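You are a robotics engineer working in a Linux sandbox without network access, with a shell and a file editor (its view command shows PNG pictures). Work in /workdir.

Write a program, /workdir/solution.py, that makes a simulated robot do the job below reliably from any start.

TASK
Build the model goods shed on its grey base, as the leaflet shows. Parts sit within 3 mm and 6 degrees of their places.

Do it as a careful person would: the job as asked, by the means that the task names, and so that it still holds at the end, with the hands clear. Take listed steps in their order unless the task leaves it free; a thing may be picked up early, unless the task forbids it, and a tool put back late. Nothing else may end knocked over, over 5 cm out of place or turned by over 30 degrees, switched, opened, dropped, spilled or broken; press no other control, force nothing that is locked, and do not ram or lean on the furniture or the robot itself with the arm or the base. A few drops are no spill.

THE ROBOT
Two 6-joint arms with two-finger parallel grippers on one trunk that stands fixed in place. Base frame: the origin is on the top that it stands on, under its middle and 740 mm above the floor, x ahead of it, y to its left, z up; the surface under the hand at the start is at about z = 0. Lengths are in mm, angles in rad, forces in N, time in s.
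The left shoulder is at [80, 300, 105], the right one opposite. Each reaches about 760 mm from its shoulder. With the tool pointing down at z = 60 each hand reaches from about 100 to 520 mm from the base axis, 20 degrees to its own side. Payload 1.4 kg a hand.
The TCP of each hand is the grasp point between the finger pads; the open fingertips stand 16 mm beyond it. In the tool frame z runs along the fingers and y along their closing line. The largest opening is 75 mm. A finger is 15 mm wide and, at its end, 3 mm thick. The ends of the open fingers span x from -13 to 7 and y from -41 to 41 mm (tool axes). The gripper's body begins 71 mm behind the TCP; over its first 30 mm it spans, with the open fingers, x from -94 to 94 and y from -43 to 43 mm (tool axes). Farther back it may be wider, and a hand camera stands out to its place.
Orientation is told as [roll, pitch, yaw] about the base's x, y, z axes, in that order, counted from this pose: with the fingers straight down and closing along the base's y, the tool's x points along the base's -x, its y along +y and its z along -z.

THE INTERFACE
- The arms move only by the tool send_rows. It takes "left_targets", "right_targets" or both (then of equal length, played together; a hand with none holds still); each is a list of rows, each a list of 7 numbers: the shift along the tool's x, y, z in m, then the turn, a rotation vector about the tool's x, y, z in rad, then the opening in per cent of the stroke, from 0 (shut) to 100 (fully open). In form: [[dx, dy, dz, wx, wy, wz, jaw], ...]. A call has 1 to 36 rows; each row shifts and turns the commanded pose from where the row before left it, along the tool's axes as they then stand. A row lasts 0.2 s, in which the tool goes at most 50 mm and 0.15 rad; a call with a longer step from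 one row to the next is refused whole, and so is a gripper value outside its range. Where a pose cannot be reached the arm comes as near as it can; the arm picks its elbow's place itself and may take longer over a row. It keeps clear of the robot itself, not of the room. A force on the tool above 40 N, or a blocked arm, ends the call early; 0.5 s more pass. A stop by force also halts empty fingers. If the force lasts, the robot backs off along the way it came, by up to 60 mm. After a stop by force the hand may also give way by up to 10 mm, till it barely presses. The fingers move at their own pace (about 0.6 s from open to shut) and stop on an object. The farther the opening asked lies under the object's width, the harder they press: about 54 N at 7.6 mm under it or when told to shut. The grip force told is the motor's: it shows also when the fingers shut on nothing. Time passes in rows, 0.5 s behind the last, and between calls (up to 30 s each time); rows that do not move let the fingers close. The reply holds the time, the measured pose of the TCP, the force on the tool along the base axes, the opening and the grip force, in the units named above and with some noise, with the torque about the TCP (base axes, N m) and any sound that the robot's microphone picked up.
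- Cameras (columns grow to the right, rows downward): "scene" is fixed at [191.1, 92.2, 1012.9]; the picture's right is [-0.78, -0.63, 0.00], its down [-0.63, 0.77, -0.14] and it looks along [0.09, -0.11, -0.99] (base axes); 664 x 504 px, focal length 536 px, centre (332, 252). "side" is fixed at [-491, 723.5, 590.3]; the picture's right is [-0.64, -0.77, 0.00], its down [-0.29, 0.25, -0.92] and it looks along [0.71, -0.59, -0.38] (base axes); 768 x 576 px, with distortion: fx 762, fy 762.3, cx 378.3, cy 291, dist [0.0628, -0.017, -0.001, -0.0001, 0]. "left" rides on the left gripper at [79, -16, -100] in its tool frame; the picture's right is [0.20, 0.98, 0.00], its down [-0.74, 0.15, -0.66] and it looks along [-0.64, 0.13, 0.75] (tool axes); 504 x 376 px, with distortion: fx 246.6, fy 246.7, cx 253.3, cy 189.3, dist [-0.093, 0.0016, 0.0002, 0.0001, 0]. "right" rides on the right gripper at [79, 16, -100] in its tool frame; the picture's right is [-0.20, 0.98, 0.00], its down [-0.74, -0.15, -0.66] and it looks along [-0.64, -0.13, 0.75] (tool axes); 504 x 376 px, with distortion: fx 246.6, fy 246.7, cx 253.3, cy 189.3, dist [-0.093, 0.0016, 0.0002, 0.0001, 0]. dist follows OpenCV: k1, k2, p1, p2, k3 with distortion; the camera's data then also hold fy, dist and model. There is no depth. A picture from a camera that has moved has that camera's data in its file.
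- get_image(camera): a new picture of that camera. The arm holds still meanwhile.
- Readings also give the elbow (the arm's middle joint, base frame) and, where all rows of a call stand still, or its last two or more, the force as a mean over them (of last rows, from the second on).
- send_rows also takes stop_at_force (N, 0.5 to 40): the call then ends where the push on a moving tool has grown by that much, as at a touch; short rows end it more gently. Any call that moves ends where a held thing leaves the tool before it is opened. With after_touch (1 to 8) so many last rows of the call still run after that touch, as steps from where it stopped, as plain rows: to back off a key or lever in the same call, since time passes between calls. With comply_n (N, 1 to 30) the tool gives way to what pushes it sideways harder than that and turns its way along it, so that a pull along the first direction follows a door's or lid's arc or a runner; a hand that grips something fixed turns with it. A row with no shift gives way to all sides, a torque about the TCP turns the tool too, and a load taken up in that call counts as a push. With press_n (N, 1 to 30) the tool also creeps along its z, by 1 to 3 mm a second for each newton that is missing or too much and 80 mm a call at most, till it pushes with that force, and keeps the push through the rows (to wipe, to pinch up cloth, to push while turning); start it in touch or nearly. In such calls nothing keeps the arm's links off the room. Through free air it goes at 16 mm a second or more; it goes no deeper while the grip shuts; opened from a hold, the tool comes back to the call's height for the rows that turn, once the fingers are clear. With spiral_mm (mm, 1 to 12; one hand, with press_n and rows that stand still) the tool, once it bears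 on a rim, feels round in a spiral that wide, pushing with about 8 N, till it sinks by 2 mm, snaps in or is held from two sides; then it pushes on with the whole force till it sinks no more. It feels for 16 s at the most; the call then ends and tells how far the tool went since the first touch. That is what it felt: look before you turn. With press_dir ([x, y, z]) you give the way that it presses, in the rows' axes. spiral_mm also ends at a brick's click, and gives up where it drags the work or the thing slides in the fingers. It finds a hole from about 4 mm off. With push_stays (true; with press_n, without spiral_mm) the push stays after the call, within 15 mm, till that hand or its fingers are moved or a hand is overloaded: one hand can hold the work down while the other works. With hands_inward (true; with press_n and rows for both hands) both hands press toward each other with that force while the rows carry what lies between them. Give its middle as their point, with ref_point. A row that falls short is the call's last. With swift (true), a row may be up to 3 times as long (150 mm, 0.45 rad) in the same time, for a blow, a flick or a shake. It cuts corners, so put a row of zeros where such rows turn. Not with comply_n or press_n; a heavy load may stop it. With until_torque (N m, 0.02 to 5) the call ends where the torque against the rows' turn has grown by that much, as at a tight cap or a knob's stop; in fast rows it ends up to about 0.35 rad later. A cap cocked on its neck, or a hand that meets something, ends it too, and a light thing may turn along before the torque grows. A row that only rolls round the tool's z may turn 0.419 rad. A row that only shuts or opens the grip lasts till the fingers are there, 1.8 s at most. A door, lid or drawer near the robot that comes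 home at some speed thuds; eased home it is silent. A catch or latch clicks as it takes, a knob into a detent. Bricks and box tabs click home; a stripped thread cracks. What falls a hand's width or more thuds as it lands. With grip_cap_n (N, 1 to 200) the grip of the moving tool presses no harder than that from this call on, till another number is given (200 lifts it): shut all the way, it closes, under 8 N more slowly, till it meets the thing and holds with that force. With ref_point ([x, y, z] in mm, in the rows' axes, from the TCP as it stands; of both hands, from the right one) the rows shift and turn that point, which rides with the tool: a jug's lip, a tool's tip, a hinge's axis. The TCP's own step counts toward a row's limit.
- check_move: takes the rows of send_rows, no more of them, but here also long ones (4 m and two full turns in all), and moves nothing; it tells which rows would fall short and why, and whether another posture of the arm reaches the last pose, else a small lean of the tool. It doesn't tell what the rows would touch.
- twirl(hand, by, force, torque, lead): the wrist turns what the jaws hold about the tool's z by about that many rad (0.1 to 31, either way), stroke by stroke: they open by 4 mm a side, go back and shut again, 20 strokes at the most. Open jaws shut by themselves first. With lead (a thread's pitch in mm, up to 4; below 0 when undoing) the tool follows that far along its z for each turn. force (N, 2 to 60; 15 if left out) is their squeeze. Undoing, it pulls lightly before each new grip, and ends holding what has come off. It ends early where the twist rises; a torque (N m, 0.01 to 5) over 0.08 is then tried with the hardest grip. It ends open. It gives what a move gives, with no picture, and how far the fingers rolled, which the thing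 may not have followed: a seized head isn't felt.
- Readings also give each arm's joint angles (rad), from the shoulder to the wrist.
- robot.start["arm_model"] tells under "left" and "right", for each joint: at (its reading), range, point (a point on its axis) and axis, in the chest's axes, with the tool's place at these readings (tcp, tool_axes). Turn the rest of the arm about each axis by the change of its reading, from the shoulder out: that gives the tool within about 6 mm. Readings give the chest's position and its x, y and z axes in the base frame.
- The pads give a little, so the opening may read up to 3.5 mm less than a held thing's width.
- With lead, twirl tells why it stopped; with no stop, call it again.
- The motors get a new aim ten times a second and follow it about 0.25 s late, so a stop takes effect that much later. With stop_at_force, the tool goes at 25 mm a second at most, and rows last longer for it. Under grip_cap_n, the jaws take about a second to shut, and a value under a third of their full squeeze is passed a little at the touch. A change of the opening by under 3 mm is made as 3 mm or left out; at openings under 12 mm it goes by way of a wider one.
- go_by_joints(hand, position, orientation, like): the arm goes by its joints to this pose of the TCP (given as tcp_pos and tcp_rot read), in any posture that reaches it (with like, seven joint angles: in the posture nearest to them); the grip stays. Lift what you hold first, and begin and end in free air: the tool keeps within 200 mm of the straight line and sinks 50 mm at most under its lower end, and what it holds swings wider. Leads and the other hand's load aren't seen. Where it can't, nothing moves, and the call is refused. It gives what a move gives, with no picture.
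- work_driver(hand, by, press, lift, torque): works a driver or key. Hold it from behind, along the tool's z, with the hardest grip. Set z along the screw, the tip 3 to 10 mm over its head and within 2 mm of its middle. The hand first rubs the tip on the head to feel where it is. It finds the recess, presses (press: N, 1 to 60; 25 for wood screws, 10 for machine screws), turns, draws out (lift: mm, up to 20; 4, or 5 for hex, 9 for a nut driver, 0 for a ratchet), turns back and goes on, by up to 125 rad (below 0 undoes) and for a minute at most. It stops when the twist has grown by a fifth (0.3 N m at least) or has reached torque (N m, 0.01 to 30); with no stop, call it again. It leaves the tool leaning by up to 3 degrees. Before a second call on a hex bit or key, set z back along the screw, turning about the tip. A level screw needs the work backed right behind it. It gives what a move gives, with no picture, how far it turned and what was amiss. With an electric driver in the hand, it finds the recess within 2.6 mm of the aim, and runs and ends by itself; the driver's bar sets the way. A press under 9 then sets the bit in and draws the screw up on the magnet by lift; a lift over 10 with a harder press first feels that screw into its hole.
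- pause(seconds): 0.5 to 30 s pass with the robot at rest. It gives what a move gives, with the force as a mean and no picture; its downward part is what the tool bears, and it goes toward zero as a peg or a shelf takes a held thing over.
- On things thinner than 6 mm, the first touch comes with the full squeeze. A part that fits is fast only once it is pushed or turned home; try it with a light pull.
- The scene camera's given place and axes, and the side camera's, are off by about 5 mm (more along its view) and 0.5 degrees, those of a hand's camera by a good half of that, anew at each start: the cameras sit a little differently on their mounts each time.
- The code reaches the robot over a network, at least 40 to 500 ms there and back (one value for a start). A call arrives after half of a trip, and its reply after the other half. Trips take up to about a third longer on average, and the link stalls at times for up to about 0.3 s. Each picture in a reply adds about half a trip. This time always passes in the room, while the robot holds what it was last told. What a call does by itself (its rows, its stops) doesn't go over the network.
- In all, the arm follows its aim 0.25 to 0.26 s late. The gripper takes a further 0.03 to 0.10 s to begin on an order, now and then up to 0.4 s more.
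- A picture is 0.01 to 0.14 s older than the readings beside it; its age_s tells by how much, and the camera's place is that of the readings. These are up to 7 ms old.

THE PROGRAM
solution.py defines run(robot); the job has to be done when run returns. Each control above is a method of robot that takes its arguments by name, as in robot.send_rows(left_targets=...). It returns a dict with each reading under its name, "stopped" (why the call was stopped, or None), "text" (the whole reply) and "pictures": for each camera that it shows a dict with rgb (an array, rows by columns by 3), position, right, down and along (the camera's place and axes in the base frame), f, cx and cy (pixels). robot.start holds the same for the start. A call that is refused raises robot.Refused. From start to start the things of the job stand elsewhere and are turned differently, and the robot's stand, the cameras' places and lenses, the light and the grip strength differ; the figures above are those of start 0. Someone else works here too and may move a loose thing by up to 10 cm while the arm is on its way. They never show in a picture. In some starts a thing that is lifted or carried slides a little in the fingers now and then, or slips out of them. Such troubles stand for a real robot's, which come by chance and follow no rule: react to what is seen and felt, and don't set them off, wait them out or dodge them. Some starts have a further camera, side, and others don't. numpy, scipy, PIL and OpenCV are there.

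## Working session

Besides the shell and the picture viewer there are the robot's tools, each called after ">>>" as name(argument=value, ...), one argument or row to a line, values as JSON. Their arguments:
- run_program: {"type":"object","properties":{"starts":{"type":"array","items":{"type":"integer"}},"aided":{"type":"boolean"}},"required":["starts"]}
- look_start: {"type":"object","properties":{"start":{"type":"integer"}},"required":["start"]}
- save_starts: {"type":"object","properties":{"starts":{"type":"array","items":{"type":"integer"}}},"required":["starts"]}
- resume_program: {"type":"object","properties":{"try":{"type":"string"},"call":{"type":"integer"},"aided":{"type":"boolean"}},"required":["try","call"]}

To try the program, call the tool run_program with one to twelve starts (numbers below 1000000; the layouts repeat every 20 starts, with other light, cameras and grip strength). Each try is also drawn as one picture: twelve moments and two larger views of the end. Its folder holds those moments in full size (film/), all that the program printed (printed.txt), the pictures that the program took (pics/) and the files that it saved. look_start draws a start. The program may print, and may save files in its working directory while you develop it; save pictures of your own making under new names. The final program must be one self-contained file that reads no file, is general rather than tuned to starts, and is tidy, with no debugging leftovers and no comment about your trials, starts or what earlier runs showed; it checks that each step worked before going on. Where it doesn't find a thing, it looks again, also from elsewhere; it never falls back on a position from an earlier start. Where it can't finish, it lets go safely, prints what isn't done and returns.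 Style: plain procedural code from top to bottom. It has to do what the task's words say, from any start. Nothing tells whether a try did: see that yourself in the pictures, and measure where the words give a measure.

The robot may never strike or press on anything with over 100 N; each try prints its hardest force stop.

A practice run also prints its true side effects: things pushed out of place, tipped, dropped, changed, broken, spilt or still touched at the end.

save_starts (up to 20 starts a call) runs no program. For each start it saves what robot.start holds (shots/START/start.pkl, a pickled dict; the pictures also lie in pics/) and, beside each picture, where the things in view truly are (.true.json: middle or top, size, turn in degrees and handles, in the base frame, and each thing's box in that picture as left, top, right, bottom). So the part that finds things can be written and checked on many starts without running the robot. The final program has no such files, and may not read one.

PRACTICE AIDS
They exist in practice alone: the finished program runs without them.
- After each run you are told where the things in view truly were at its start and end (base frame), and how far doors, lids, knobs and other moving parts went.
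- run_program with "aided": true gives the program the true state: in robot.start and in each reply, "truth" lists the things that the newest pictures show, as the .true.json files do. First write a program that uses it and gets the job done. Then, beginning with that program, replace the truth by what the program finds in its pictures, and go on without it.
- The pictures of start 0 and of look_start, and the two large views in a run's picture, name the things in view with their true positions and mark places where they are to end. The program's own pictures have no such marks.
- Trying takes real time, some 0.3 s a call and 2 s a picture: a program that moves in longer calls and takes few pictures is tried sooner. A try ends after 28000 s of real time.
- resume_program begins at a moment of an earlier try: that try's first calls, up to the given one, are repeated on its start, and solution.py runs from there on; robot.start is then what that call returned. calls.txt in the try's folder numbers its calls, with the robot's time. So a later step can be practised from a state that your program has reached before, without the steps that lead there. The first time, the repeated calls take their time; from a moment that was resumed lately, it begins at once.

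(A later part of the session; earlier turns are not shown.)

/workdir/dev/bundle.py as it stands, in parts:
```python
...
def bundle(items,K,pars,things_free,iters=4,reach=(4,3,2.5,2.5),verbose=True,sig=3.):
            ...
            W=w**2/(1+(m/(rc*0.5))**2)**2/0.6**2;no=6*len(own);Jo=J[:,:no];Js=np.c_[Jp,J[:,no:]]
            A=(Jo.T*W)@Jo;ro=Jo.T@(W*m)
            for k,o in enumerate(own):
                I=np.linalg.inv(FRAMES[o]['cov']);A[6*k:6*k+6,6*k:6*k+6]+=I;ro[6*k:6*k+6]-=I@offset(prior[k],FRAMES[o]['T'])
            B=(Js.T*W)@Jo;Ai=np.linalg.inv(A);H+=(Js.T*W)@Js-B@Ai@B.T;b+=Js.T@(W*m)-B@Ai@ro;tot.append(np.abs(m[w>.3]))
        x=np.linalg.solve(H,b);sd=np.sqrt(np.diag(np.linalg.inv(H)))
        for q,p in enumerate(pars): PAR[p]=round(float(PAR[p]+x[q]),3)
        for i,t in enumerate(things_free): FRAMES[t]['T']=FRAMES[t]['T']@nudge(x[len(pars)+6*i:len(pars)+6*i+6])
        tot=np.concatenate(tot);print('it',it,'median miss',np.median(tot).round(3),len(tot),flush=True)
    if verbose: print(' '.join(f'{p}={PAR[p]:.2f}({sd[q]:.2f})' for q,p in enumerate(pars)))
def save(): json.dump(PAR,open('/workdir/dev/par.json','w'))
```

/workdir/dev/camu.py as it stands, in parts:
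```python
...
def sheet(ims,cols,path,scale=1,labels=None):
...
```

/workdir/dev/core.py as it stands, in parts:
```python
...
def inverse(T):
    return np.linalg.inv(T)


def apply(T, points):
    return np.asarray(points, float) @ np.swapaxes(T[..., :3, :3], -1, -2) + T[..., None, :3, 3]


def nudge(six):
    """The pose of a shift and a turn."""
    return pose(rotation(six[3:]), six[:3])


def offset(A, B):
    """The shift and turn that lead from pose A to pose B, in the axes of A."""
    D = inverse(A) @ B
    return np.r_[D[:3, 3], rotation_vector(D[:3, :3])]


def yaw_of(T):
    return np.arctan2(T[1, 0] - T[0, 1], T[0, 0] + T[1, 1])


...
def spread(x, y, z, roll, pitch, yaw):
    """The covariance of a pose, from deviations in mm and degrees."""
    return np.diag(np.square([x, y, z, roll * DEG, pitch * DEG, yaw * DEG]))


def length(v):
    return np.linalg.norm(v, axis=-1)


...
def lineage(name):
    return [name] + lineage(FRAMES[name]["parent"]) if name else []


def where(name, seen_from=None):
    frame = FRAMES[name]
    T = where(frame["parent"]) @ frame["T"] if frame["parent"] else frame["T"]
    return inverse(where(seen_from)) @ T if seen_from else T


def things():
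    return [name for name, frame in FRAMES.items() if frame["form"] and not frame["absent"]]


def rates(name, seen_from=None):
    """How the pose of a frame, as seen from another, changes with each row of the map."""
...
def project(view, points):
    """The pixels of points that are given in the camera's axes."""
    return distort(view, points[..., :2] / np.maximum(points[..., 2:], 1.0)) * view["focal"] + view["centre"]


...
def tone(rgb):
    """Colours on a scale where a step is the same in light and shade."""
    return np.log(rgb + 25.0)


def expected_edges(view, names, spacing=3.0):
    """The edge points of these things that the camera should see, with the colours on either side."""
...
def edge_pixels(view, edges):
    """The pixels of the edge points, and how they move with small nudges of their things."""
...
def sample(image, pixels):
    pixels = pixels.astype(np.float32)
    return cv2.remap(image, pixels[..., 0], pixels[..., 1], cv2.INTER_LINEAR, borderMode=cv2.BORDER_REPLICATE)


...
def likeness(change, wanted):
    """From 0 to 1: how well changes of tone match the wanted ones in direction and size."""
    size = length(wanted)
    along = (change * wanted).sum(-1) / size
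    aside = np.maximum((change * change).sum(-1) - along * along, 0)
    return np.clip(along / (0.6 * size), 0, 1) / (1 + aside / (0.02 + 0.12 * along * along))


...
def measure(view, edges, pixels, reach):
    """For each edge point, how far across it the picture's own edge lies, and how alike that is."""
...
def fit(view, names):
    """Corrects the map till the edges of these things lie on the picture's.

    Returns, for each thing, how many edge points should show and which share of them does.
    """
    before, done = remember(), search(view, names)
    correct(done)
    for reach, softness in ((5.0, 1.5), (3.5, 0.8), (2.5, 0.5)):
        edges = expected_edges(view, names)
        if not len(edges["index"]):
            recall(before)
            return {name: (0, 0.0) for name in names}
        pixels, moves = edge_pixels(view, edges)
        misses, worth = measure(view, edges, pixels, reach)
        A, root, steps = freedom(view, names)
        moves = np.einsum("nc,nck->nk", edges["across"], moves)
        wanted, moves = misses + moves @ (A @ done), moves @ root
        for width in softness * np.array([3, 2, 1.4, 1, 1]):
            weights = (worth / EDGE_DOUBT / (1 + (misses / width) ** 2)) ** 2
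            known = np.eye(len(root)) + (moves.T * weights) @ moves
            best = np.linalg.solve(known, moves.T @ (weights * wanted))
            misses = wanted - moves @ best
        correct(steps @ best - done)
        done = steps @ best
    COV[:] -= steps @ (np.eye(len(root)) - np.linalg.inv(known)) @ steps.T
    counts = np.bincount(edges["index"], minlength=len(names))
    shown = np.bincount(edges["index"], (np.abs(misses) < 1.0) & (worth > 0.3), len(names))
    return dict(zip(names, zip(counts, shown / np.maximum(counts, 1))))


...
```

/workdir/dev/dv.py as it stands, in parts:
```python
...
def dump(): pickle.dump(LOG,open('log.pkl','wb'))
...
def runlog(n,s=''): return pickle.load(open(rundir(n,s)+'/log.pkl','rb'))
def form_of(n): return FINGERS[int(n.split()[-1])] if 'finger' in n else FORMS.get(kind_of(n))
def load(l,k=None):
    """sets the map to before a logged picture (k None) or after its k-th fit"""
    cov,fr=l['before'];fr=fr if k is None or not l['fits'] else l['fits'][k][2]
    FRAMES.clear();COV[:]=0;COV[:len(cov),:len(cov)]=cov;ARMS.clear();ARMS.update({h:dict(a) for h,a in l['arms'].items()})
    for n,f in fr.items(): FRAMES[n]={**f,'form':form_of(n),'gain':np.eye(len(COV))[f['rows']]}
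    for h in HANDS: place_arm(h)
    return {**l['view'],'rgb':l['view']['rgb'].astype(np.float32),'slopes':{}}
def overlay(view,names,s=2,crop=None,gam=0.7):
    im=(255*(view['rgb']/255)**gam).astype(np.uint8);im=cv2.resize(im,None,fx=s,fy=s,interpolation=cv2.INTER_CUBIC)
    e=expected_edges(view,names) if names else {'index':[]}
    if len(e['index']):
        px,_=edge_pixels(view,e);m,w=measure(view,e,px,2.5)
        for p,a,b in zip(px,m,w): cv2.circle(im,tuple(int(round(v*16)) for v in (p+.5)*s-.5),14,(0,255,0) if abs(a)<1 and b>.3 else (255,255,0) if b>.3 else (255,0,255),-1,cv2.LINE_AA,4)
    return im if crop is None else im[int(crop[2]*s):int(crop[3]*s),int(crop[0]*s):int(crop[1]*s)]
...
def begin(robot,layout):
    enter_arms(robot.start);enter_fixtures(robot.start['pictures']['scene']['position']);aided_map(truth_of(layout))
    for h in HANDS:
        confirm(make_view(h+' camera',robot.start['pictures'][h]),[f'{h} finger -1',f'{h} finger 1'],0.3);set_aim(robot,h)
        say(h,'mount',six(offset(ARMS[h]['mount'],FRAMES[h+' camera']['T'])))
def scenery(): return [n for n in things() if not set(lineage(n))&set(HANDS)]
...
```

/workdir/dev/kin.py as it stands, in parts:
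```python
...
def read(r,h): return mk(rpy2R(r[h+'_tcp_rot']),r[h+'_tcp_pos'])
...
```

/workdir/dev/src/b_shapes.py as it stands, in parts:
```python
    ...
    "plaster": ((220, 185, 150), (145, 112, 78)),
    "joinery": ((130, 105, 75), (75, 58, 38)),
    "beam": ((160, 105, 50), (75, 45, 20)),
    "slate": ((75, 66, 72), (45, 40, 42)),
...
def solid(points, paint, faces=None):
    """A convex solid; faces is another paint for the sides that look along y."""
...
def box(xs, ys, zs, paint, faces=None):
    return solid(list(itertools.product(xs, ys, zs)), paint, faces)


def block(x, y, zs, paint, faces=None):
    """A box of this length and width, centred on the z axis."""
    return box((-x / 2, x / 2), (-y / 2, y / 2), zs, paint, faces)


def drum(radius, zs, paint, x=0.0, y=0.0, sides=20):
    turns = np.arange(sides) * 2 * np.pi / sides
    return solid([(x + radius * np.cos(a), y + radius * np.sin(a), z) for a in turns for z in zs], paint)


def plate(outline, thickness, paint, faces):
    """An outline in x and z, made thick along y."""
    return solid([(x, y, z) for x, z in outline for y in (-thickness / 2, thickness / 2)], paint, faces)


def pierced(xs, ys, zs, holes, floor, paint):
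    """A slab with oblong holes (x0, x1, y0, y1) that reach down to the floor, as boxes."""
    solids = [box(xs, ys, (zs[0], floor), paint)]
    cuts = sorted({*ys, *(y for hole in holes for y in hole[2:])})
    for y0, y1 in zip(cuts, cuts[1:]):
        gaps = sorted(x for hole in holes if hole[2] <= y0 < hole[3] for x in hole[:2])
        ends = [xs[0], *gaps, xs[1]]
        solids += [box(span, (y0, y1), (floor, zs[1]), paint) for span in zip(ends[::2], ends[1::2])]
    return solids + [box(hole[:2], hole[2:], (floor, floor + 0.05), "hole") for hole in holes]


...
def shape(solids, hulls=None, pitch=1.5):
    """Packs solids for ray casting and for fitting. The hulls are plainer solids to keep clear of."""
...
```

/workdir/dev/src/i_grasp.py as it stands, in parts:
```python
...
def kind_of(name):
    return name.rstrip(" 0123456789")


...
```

View /workdir/v/leaf0.png

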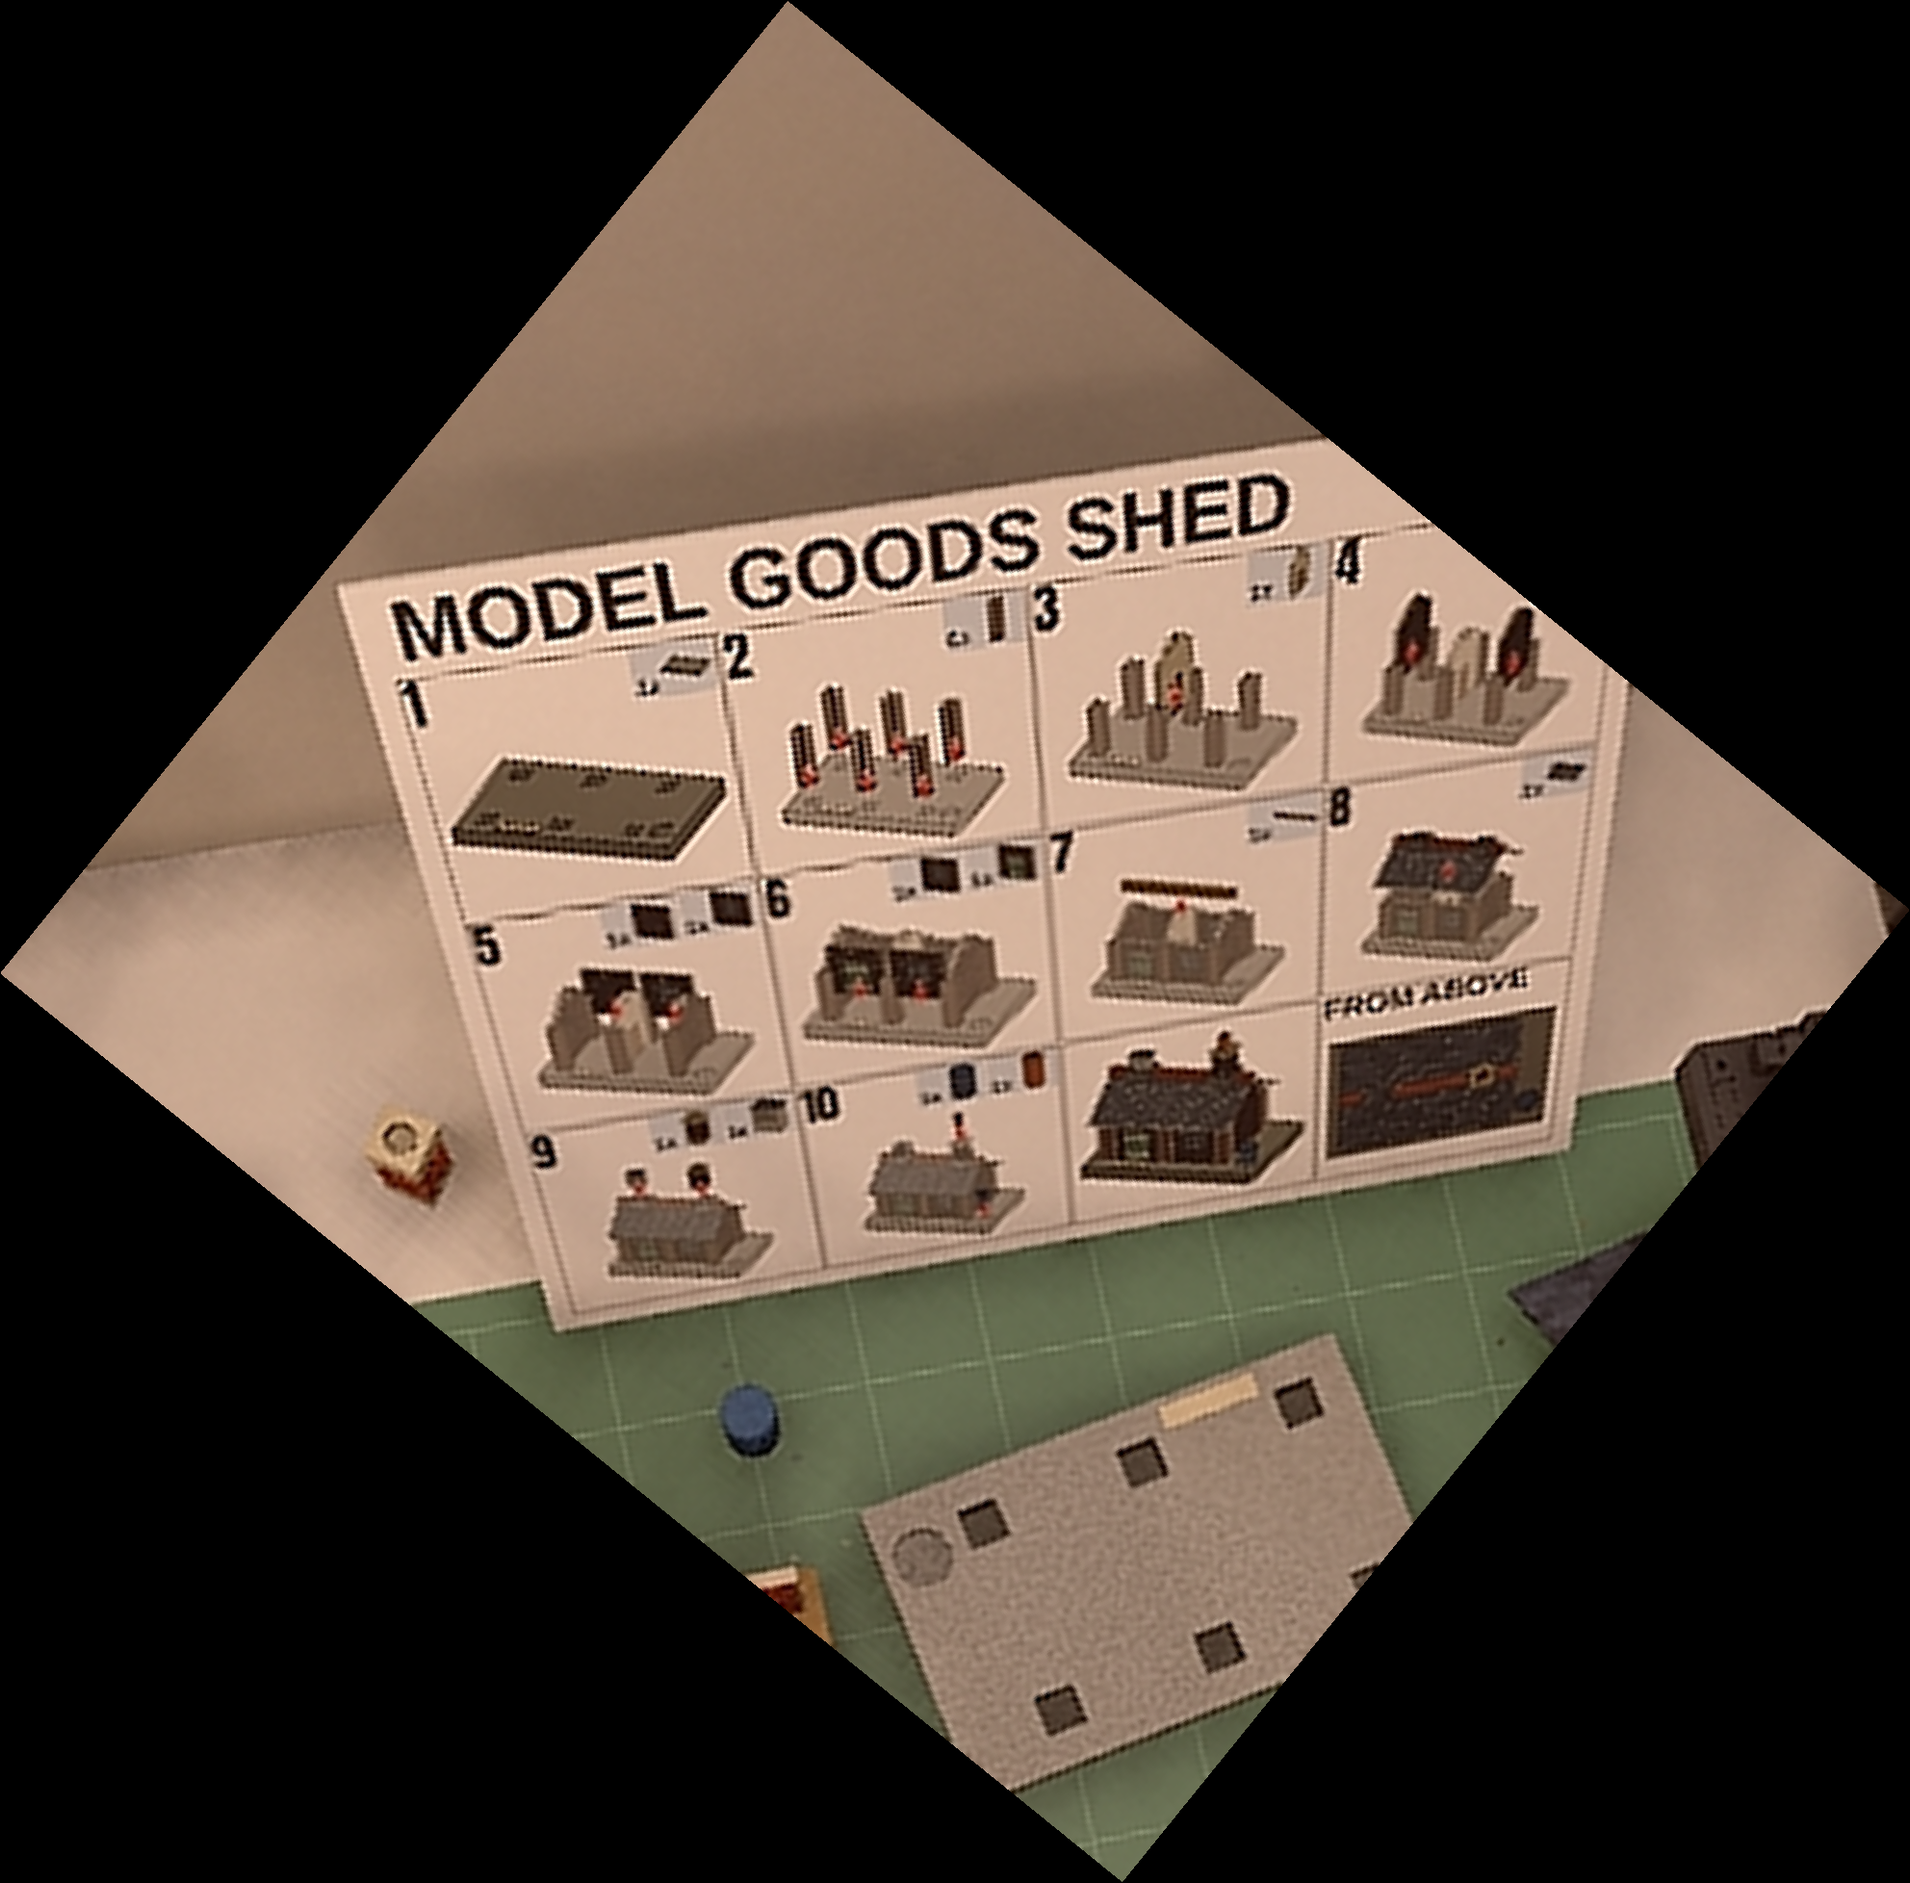

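```bash
cd /workdir/dev; cat > t1.py <<'E'
from dv import *
L=runlog(9)
ims=[]
for i in (0,1,2,3,4,5,6,7,8,9,10,46):
    v=load(L[i],-1)
    ims.append((255*(v['rgb']/255)**0.7).astype(np.uint8)[0:250,80:420])
sheet(ims,4,'/workdir/v/a.png',1.4,(0,1,2,3,4,5,6,7,8,9,10,46))
ims=[]
for i in range(48,60):
    v=load(L[i],-1)
    ims.append((255*(v['rgb']/255)**0.6).astype(np.uint8)[0:250,80:420])
sheet(ims,4,'/workdir/v/b.png',1.4,range(48,60))
E
python t1.py
```

```text
(no output)
```

View /workdir/v/a.png

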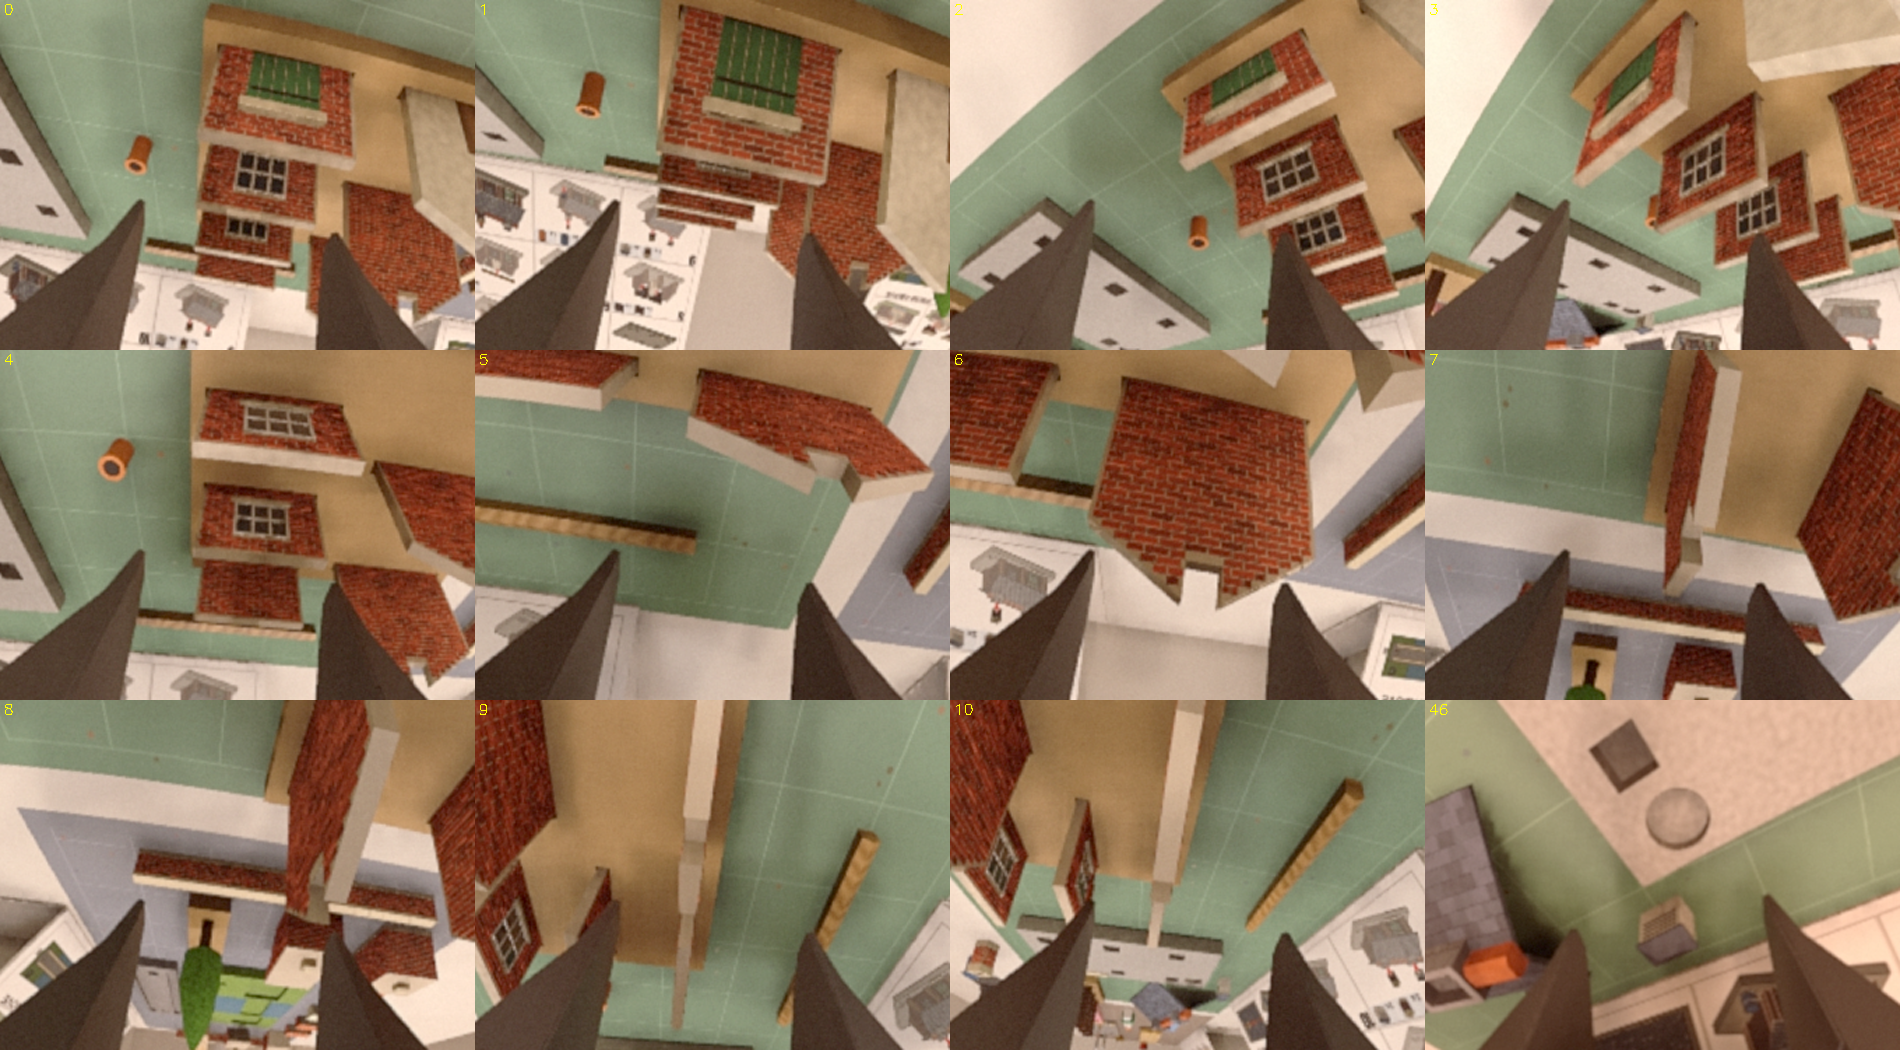

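View /workdir/v/b.png

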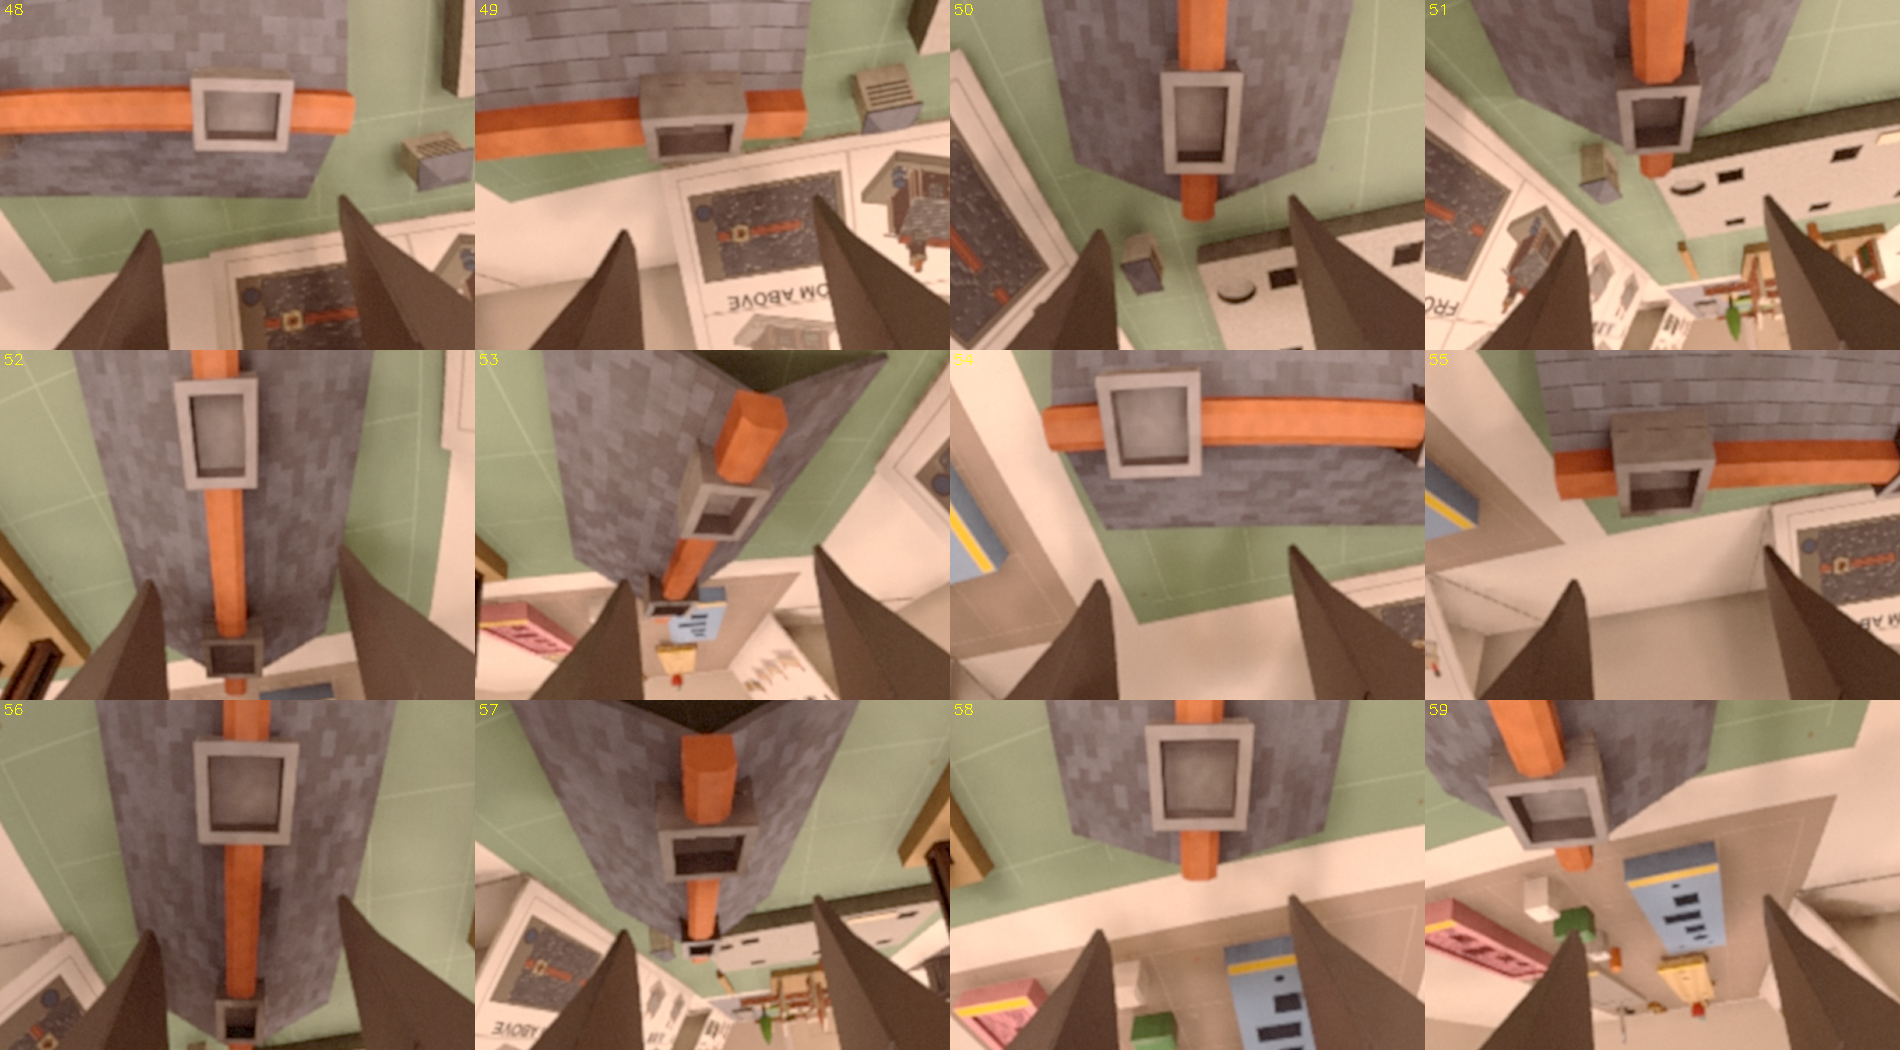

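```bash
cd /workdir/dev; python - <<'E'
import re
s=open('src/b_shapes.py').read()
s=s.replace('''    "joinery": ((130, 105, 75), (75, 58, 38)),
''','''    "green": ((70, 95, 50), (40, 52, 20)),
    "pane": ((50, 40, 35), (45, 32, 25)),
''')
s=s.replace('''def plate(outline''','''def prism(xs, section, paint):
    """A section in y and z, mirrored in y and drawn out along x."""
    return solid([(x, side * y, z) for x in xs for y, z in section for side in (-1, 1)], paint)


def plate(outline''')
s=s.replace('''def plate(outline, thickness, paint, faces):
    """An outline in x and z, made thick along y."""
    return solid([(x, y, z) for x, z in outline for y in (-thickness / 2, thickness / 2)], paint, faces)''','''def plate(outline, thickness, paint, faces=None):
    """An outline in x and z, made thick along y."""
    return solid([(x, y, z) for x, z in outline for y in (-thickness / 2, thickness / 2)], paint, faces)''')
s=s.replace('''def pierced(xs, ys, zs, holes, floor, paint):''','''def pierced(xs, ys, zs, holes, floor, paint, floor_paint="hole"):''').replace('''(floor, floor + 0.05), "hole") for''','''(floor, floor + 0.05), floor_paint) for''')
open('src/b_shapes.py','w').write(s)
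E
cat > parts.tpl <<'E'


# ---------------------------------------------------------------- the kit

FINGER_SECTIONS = [(<fz=13.6>, <f0=7.2>, <k0=-3.5>, <i0=-0.2>, <t0=2.4>), (0.2, <f1=7.5>, <k1=-15.6>, <i1=-0.2>, <t1=4.6>), (-13.5, <f2=7.5>, <k2=-28.0>, <i2=0.6>, <t2=7.0>),
                   (-57.7, 7.6, -68.0, 3.2, 25.0), (-62.0, 7.6, -90.0, 3.2, 25.0)]  # z, front, back, inside, outside
SOCKETS = [(x, y) for x in (-78, -10, 58) for y in (-40, 40)]
RACK_HOLES = [(x, y) for x in (-25, 25) for y in (-48, 0, 48)]
RACK_SLOTS = {"door": (-69, -48), "window 1": (-23, -48), "window 2": (23, -48), "plain": (69, -48),
              "partition": (-69, 42), "gable 1": (0, 42), "gable 2": (69, 42)}
DECK = 18.0


def finger(side):
    solids = [solid([(x, side * y, z) for z, *xy in pair for x in xy[:2] for y in xy[2:]], "finger")
              for pair in zip(FINGER_SECTIONS, FINGER_SECTIONS[1:])]
    form = shape(solids + [box((-90, 9), sorted((-60 * side, 25 * side)), (-100, -60), "finger")])
    tip = form["points"][:, 2] > -45
    return {**form, "points": form["points"][tip], "ways": form["ways"][tip]}


def oblongs(middles, x_size, y_size):
    return [(x - x_size / 2, x + x_size / 2, y - y_size / 2, y + y_size / 2) for x, y in middles]


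def base():
    slab = pierced((-<bx=102>, <bx>), (-<by=62>, <by>), (0, DECK), oblongs(SOCKETS, <sw=16.5>, <sw>), 4, "stone")
    return shape(slab + [box((<stx0=-64>, <stx1=-24>), (<sty0=-58.3>, <sty1=-48.5>), (DECK, 20), "step")], [block(204, 124, (0, DECK), "stone")])


def wall_rack():
    slots = list(RACK_SLOTS.values())
    return shape(pierced((-<qx=82>, <qx>), (-<qy=85>, <qy>), (0, <qz=14>), oblongs(slots[:4], <qs=8>, <ql=61>) + oblongs(slots[4:], <qs>, <qm=73>), 4, "rack"))


def post():
    core = [(<core=5.2>, 14), (<core>, <pk=70>), (<coret=4.1>, <ph=75>)]
    ribs = [(<rib=3.5>, 14), (<rib>, <pk>), (<ribt=5.0>, <ph>)]
    solids = [block(2 * <pw=8>, 2 * <pw>, (0, 14), "post"), solid([(a * w, b * w, z) for w, z in core for a in (-1, 1) for b in (-1, 1)], "post")]
    return shape(solids + [solid([(a * x, b * y, z) for w, z in ribs for x in (w, <pw>) for y in (w, <pw>)], "post")
                           for a in (-1, 1) for b in (-1, 1)])


def panel(*joinery):
    return shape([block(<pl=58>, <pt=6>, (0, <pz=61>), "cream"), block(<pbl=56>, <pt> + 0.1, (0, <pbz=60>), "brick"), *joinery])


def gable(faces):
    eaves, notch, floor = (<gl=35>, <gs=72>), (<gn=5.5>, <gz=92>), <gd=80>
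    wall = plate([(-eaves[0], 0), (eaves[0], 0), (-eaves[0], eaves[1]), eaves, (notch[0], floor), (-notch[0], floor)], <pt>, "cream", faces)
    horns = [plate([(a * x, z) for x, z in (eaves, notch, (notch[0], eaves[1]))], <pt>, "cream", faces) for a in (-1, 1)]
    return shape([wall, *horns], [plate([(a * x, z) for x, z in ((eaves[0], 0), eaves, notch) for a in (-1, 1)], 6, "cream")])


def roof():
    slopes = [solid([(x, a * y, z) for x in (-<rl=82>, <rl>) for y, z in ((<rw=56>, <re=3>), (<rwi=54>, 0), (0, <rr=42>), (0, <rri=38>))], "slate") for a in (-1, 1)]
    ridge = [prism(xs, ((<rgw=6>, <rgb=34>), (<rgw>, <rgs=44>), (0, <rgz=47>)), "ridge") for xs in ((-<rl>, -62), (-36, 36), (62, <rl>))]
    collars = [part for x, dx, dy in ((-<vx=49>, <vl=14>, <vw=11>), (<cx=49>, <cl=14>, <cl>))
               for part in pierced((x - dx, x + dx), (-dy, dy), (30, <cz=52>), oblongs([(x, 0)], 2 * dx - <ci=7>, 2 * dy - <ci>), <cf=45>, "lead", "lead")]
    hulls = [prism((-82, 82), ((56, 0), (56, 3), (0, 42)), "slate"), block(164, 12, (30, 47), "ridge")]
    return shape(slopes + ridge + collars, hulls + [box((x - 14, x + 14), (-14, 14), (30, 52), "lead") for x in (-49, 49)])


FINGERS = {side: finger(side) for side in (-1, 1)}
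FORMS = {
    "mat": shape([block(326, 640, (0.9, 1.2), "mat")], pitch=4.0),
    "base": base(),
    "post rack": shape(pierced((-<rx=42>, <rx>), (-<ry=68>, <ry>), (0, <qz>), oblongs(RACK_HOLES, <rh=18>, <rh>), 4, "rack")),
    "wall rack": wall_rack(),
    "post": post(),
    "plain": panel(),
    "window": panel(block(<wl=26>, <wt=7.5>, (<w0=25>, <w1=50>), "cream", "pane"), block(<wsl=30>, 9, (<ws0=21>, <w0>), "cream")),
    "door": panel(block(<dl=29>, <dt=8>, (0, <d1=39>), "green"), block(<dll=34>, 11, (<d1>, <d2=44>), "cream")),
    "gable": gable("brick"),
    "partition": gable("plaster"),
    "beam": shape([prism((-<bl=76>, <bl>), ((<bw=5>, 0), (<bw>, <bh=11.5>), (0, <bp=15>)), "beam")]),
    "roof": roof(),
    "chimney": shape([block(<hw=20>, <hw>, (0, <h0=7>), "cream"), block(<hw> + 0.1, <hw> + 0.1, (<h0>, <h1=35>), "brick"), block(<hc=23>, <hc>, (<h1>, <h2=43>), "cream")]),
    "vent": shape([block(<nl=20>, <nw=14>, (0, <n1=22>), "louvre"),
                   solid([(a * x, b * y, z) for x, y, z in ((<ncl=11>, <ncw=8>, <n1>), (<nr=4>, 0, <n2=28>)) for a in (-1, 1) for b in (-1, 1)], "slate")]),
    "barrel": shape([drum(<ar=10.5>, (0, <az=28>), "blue")]),
    "pot": shape([drum(<or=5.5>, (0, <o1=20>), "clay"), drum(<orr=6>, (<o1>, <oz=23>), "clay"), drum(<od=3.5>, (<oz>, <oz> + 0.05), "hole")]),
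}
E
cat > shp.py <<'E'
from dv import *
import re
from scipy.spatial import cKDTree
TPL=open('/workdir/dev/parts.tpl').read()
PAR={k:float(v) for k,v in re.findall(r'<(\w+)=(-?[\d.]+)>',TPL)}
if os.path.exists('/workdir/dev/par2.json'): PAR.update({k:v for k,v in json.load(open('/workdir/dev/par2.json')).items() if k in PAR})
def text(P,nd=4): return re.sub(r'<(\w+)(=-?[\d.]+)?>',lambda m:'%g'%round(P[m[1]],nd),TPL)
import dv
_cache={}
def forms(P):
    g=dict(vars(dv));sh=g['shape'];so=g['solid']
    def solid_(points,paint,faces=None):
        k=(np.array(points,float).tobytes(),paint,faces)
        if k not in _cache: _cache[k]=so(points,paint,faces)
        return _cache[k]
    def shape_(solids,hulls=None,pitch=1.5):
        k=(tuple(id(s) for s in solids),pitch)
        if k not in _cache: _cache[k]=sh(solids,hulls,pitch)
        return _cache[k]
    dv.solid=solid_;g['solid']=solid_;g['shape']=shape_
    exec(text(P),g);dv.solid=so
    return {**g['FORMS'],'finger -1':g['FINGERS'][-1],'finger 1':g['FINGERS'][1]}
def use(F):
    FORMS.update({k:v for k,v in F.items() if 'finger' not in k});FINGERS.update({-1:F['finger -1'],1:F['finger 1']})
def key(n): return n.split(' ',1)[1] if 'finger' in n else kind_of(n)
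def save():
    json.dump(PAR,open('/workdir/dev/par2.json','w'));open('/workdir/dev/src/c_parts.py','w').write(text(PAR,1))
def setup(item,W):
    """a map of its own for one view: things at W, the camera free"""
    FRAMES.clear();COV[:]=0
    put('cam',item['C'],spread(*item.get('sig',(2,2,2,.6,.6,.6))))
    for n,T in W.items(): put(n,T,np.zeros((6,6)),form=form_of(n))
    for n,T in item['riders'].items(): put(n,T,spread(*item.get('rs',{}).get(n,(.5,.5,.5,.3,.3,.3))),'cam',form=form_of(n))
    return {**item['view'],'camera':'cam','rgb':item['view']['rgb'].astype(np.float32),'slopes':{}}
def item_of(l,k=-1):
    v=load(l,k);cam=v['camera']
    return dict(view=l['view'],C=where(cam),riders={n:where(n,cam) for n in things() if l['hand'] in lineage(n)}),{n:where(n) for n in scenery()}
def bundle(groups,pars,iters=3,reach=(3.5,2.5,2.5),sig=2.,quiet=False):
    """groups: (items, W, free) with free: name -> deviations"""
    dv.place_arm=lambda h:None
    for it in range(iters):
        F=forms(PAR);use(F);D={}
        for p in pars:
            G=forms({**PAR,p:PAR[p]+0.05})
            for k in F:
                if G[k] is not F[k]:
                    _,j=cKDTree(np.c_[G[k]['points'],10*np.abs(G[k]['ways'])]).query(np.c_[F[k]['points'],10*np.abs(F[k]['ways'])])
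                    d=G[k]['points'][j]-F[k]['points'];w=G[k]['ways'][j];d-=w*(d*w).sum(1)[:,None];d[length(d)>0.3]=0;D[p,k]=d/0.05
        trees={k:cKDTree(F[k]['points']) for k in F};cols={}
        for gi,(items,W,free) in enumerate(groups):
            for t in free: cols[gi,t]=len(pars)+6*len(cols)
        n=len(pars)+6*len(cols);H=np.zeros((n,n));b=np.zeros(n);H[:len(pars),:len(pars)]=np.eye(len(pars))/sig**2;tot=[];stat={}
        for gi,(items,W,free) in enumerate(groups):
            for t in free:
                s=slice(cols[gi,t],cols[gi,t]+6);I=np.linalg.inv(spread(*free[t][1]));H[s,s]+=I;b[s]-=I@offset(free[t][0],W[t])
            for item in items:
                v=setup(item,W);own=['cam',*item['riders']];prior={o:FRAMES[o]['T'].copy() for o in own};pc={o:COV[FRAMES[o]['rows'],FRAMES[o]['rows']].copy() for o in own}
                for o,T in item.get('state',{}).items(): FRAMES[o]['T']=T
                names=[x for x in things() if x not in item.get('skip',())];rc=reach[min(it,len(reach)-1)];e=expected_edges(v,names)
                if not len(e['index']): continue
                px,mv=edge_pixels(v,e);m,w=measure(v,e,px,rc);J=np.einsum('nc,nck->nk',e['across'],mv);Js=np.zeros((len(m),n))
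                Jall=J@np.concatenate([rates(x,'cam') for x in names]);Jo=np.concatenate([Jall[:,FRAMES[o]['rows']] for o in own],1)
                for i,nm in enumerate(names):
                    s=np.flatnonzero(e['index']==i)
                    if not len(s): continue
                    g=J[s,6*i:6*i+3];j=trees[key(nm)].query(e['points'][s])[1]
                    for q,p in enumerate(pars):
                        if (p,key(nm)) in D: Js[s,q]=(g*D[p,key(nm)][j]).sum(1)
                    if nm in free: Js[s,cols[gi,nm]:cols[gi,nm]+6]=J[s,6*i:6*i+6]
                    stat.setdefault(key(nm),[]).append((np.abs(m[s])<1)&(w[s]>.3))
                Wt=w**2/(1+(m/(rc*0.4))**2)**2/0.6**2
                A=(Jo.T*Wt)@Jo;ro=Jo.T@(Wt*m)
                for k,o in enumerate(own):
                    I=np.linalg.inv(pc[o]);A[6*k:6*k+6,6*k:6*k+6]+=I;ro[6*k:6*k+6]-=I@offset(prior[o],FRAMES[o]['T'])
                B=(Js.T*Wt)@Jo;Ai=np.linalg.inv(A);H+=(Js.T*Wt)@Js-B@Ai@B.T;b+=Js.T@(Wt*m)-B@Ai@ro;tot.append(np.abs(m[w>.3]))
                item['back']=(Ai,B,ro,{o:FRAMES[o]['T'] for o in own})
        x=np.linalg.solve(H,b);sd=np.sqrt(np.diag(np.linalg.inv(H)))
        for q,p in enumerate(pars): PAR[p]=round(float(PAR[p]+x[q]),3)
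        for gi,(items,W,free) in enumerate(groups):
            for t in free: W[t]=W[t]@nudge(x[cols[gi,t]:cols[gi,t]+6])
            for item in items:
                if 'back' in item:
                    Ai,B,ro,Ts=item.pop('back');y=Ai@(ro-B.T@x);item['state']={o:T@nudge(y[6*k:6*k+6]) for k,(o,T) in enumerate(Ts.items())}
        tot=np.concatenate(tot);print('it',it,'median miss',np.median(tot).round(3),len(tot),flush=True)
    use(forms(PAR))
    if not quiet:
        print(' '.join(f'{p}={PAR[p]:.2f}({sd[q]:.2f})' for q,p in enumerate(pars)));print({k:round(float(np.concatenate(s).mean()),2) for k,s in stat.items()})
def enter(item,W):
    v=setup(item,W)
    for o,T in item.get('state',{}).items(): FRAMES[o]['T']=T
    return v
def crop_on(v,P,r=70,s=2,names=None):
    c=project(v,apply(inverse(where(v['camera'])),[P]))[0].astype(int);im=overlay(v,things() if names is None else names,s)
    return cv2.copyMakeBorder(im,*[int(r*s)]*4,cv2.BORDER_CONSTANT)[int(c[1]*s):int((c[1]+2*r)*s),int(c[0]*s):int((c[0]+2*r)*s)]
use(forms(PAR))
E
cat > t1.py <<'E'
from shp import *
L=runlog(9);items=[item_of(l)[0] for l in L];W=item_of(L[-1])[1]
print({n:(T[:3,3].round(1),round(yaw_of(T)/DEG,1)) for n,T in W.items()})
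for kind,P,idx,z in (('pot',(297,160),range(17,24),1.2),('chimney',(150,-25),range(24,39),0),('barrel',(105,-98),[26,27,28,39],0),('vent',(462,-35),range(40,47),1.2)):
    best=None
    for yaw in ([0] if kind in('pot','barrel') else range(0,90 if kind=='chimney' else 180,15)):
        tot=0;g=np.mgrid[-14:14.1,-14:14.1,-8:8.1:4].reshape(3,-1).T
        for i in idx:
            v=setup(items[i],{kind:at(*P,z,yaw*DEG),'mat':W['mat']});e=expected_edges(v,[kind])
            if not len(e['index']): continue
            Ts=inverse(where('cam'))@at(P[0]+g[:,0],P[1]+g[:,1],z,(yaw+g[:,2])*DEG);sp=project(v,apply(Ts,e['points']))
            dx,dy=slopes(v,2.5);a=e['across'].astype(np.float32);tot=tot+likeness(sample(dx,sp)*a[:,:1]+sample(dy,sp)*a[:,1:],tone(e['after'])-tone(e['before'])).mean(1)/len(idx)
        k=tot.argmax()
        if best is None or tot[k]>best[0]: best=tot[k],P[0]+g[k,0],P[1]+g[k,1],yaw+g[k,2]
    print(kind,best);W[kind]=at(best[1],best[2],z,best[3]*DEG)
pickle.dump((items,W),open('g9.pkl','wb'))
E
time python t1.py
```

```text
Traceback (most recent call last):
  File "/workdir/dev/t1.py", line 1, in <module>
    from shp import *
  File "/workdir/dev/shp.py", line 1, in <module>
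    from dv import *
  File "/workdir/dev/dv.py", line 4, in <module>
    for _f in sorted(glob.glob('/workdir/dev/src/[a-z]_*.py')): exec(compile(open(_f).read(),_f,'exec'))
                                                                ~~~~^^^^^^^^^^^^^^^^^^^^^^^^^^^^^^^^^^^^
  File "/workdir/dev/src/c_parts.py", line 61, in <module>
    "window": panel(block(30, 9, (20, 48), "joinery")),
                    ~~~~~^^^^^^^^^^^^^^^^^^^^^^^^^^^^
  File "/workdir/dev/src/b_shapes.py", line 52, in block
    return box((-x / 2, x / 2), (-y / 2, y / 2), zs, paint, faces)
  File "/workdir/dev/src/b_shapes.py", line 47, in box
    return solid(list(itertools.product(xs, ys, zs)), paint, faces)
  File "/workdir/dev/src/b_shapes.py", line 42, in solid
    paints = [PAINT_NAMES.index(faces if faces and abs(n[1]) > 0.99 else paint) for n in planes]
              ~~~~~~~~~~~~~~~~~^^^^^^^^^^^^^^^^^^^^^^^^^^^^^^^^^^^^^^^^^^^^^^^^
ValueError: 'joinery' is not in list

real	0m0.639s
user	0m0.677s
sys	0m0.078s
```

```bash
cd /workdir/dev; python - <<'E'
import re
T=open('parts.tpl').read();P={k:float(v) for k,v in re.findall(r'<(\w+)=(-?[\d.]+)>',T)}
open('src/c_parts.py','w').write(re.sub(r'<(\w+)(=-?[\d.]+)?>',lambda m:'%g'%P[m[1]],T))
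E
time python t1.py
```

```text
{'mat': (array([333.4,  49.6,  -0.1]), np.float64(-0.0)), 'post rack': (array([ 235.1, -174.9,    0.1]), np.float64(-0.0)), 'wall rack': (array([280.3, 274.9,  -0.1]), np.float64(-0.1)), 'base': (array([320.4,  19.2,  -0. ]), np.float64(2.5)), 'post 1': (array([ 210.1, -126.9,    4. ]), np.float64(-89.6)), 'post 2': (array([ 210.2, -175. ,    4. ]), np.float64(-89.8)), 'post 3': (array([ 210. , -222.8,    4. ]), np.float64(-89.7)), 'post 4': (array([ 260.1, -127. ,    4. ]), np.float64(-89.6)), 'post 5': (array([ 260.1, -175. ,    4. ]), np.float64(-89.9)), 'post 6': (array([ 260.2, -223.2,    4. ]), np.float64(-89.7)), 'door': (array([210.7, 227. ,   4. ]), np.float64(-89.9)), 'window 1': (array([257.1, 227.1,   4.1]), np.float64(-89.8)), 'window 2': (array([302.9, 226.9,   4. ]), np.float64(-90.2)), 'plain': (array([349.2, 227. ,   3.8]), np.float64(-90.0)), 'partition': (array([211.2, 316.8,   4.1]), np.float64(-89.6)), 'gable 1': (array([280.2, 317. ,   4.1]), np.float64(-90.2)), 'gable 2': (array([349.3, 317.1,   4. ]), np.float64(-89.8)), 'beam': (array([431.7, 215. ,   0.2]), np.float64(-90.4)), 'roof': (array([ 396.3, -170.5,    0.1]), np.float64(-102.7))}
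pot (np.float64(0.42139238692086795), np.float64(291.0), np.float64(152.0), np.float64(-4.0))
chimney (np.float64(0.7061666191040744), np.float64(145.0), np.float64(-27.0), np.float64(26.0))
barrel (np.float64(0.7335308622386312), np.float64(97.0), np.float64(-102.0), np.float64(8.0))
vent (np.float64(0.34099919291598935), np.float64(454.0), np.float64(-42.0), np.float64(161.0))
real	0m11.559s
user	0m11.165s
sys	0m1.088s
```

```bash
cd /workdir/dev; cat > t2.py <<'E'
from shp import *
items,W=pickle.load(open('g9.pkl','rb'))
ims=[]
for kind,idx in (('pot',(17,18,21,22)),('chimney',(25,27,31,36)),('barrel',(26,28,27,39)),('vent',(40,41,43,45))):
    for i in idx: ims.append(crop_on(enter(items[i],W),W[kind][:3,3]+(0,0,15),60,3))
sheet(ims,4,'/workdir/v/a.png',1)
E
time python t2.py
```

```text
real	0m2.694s
user	0m4.129s
sys	0m0.243s
```

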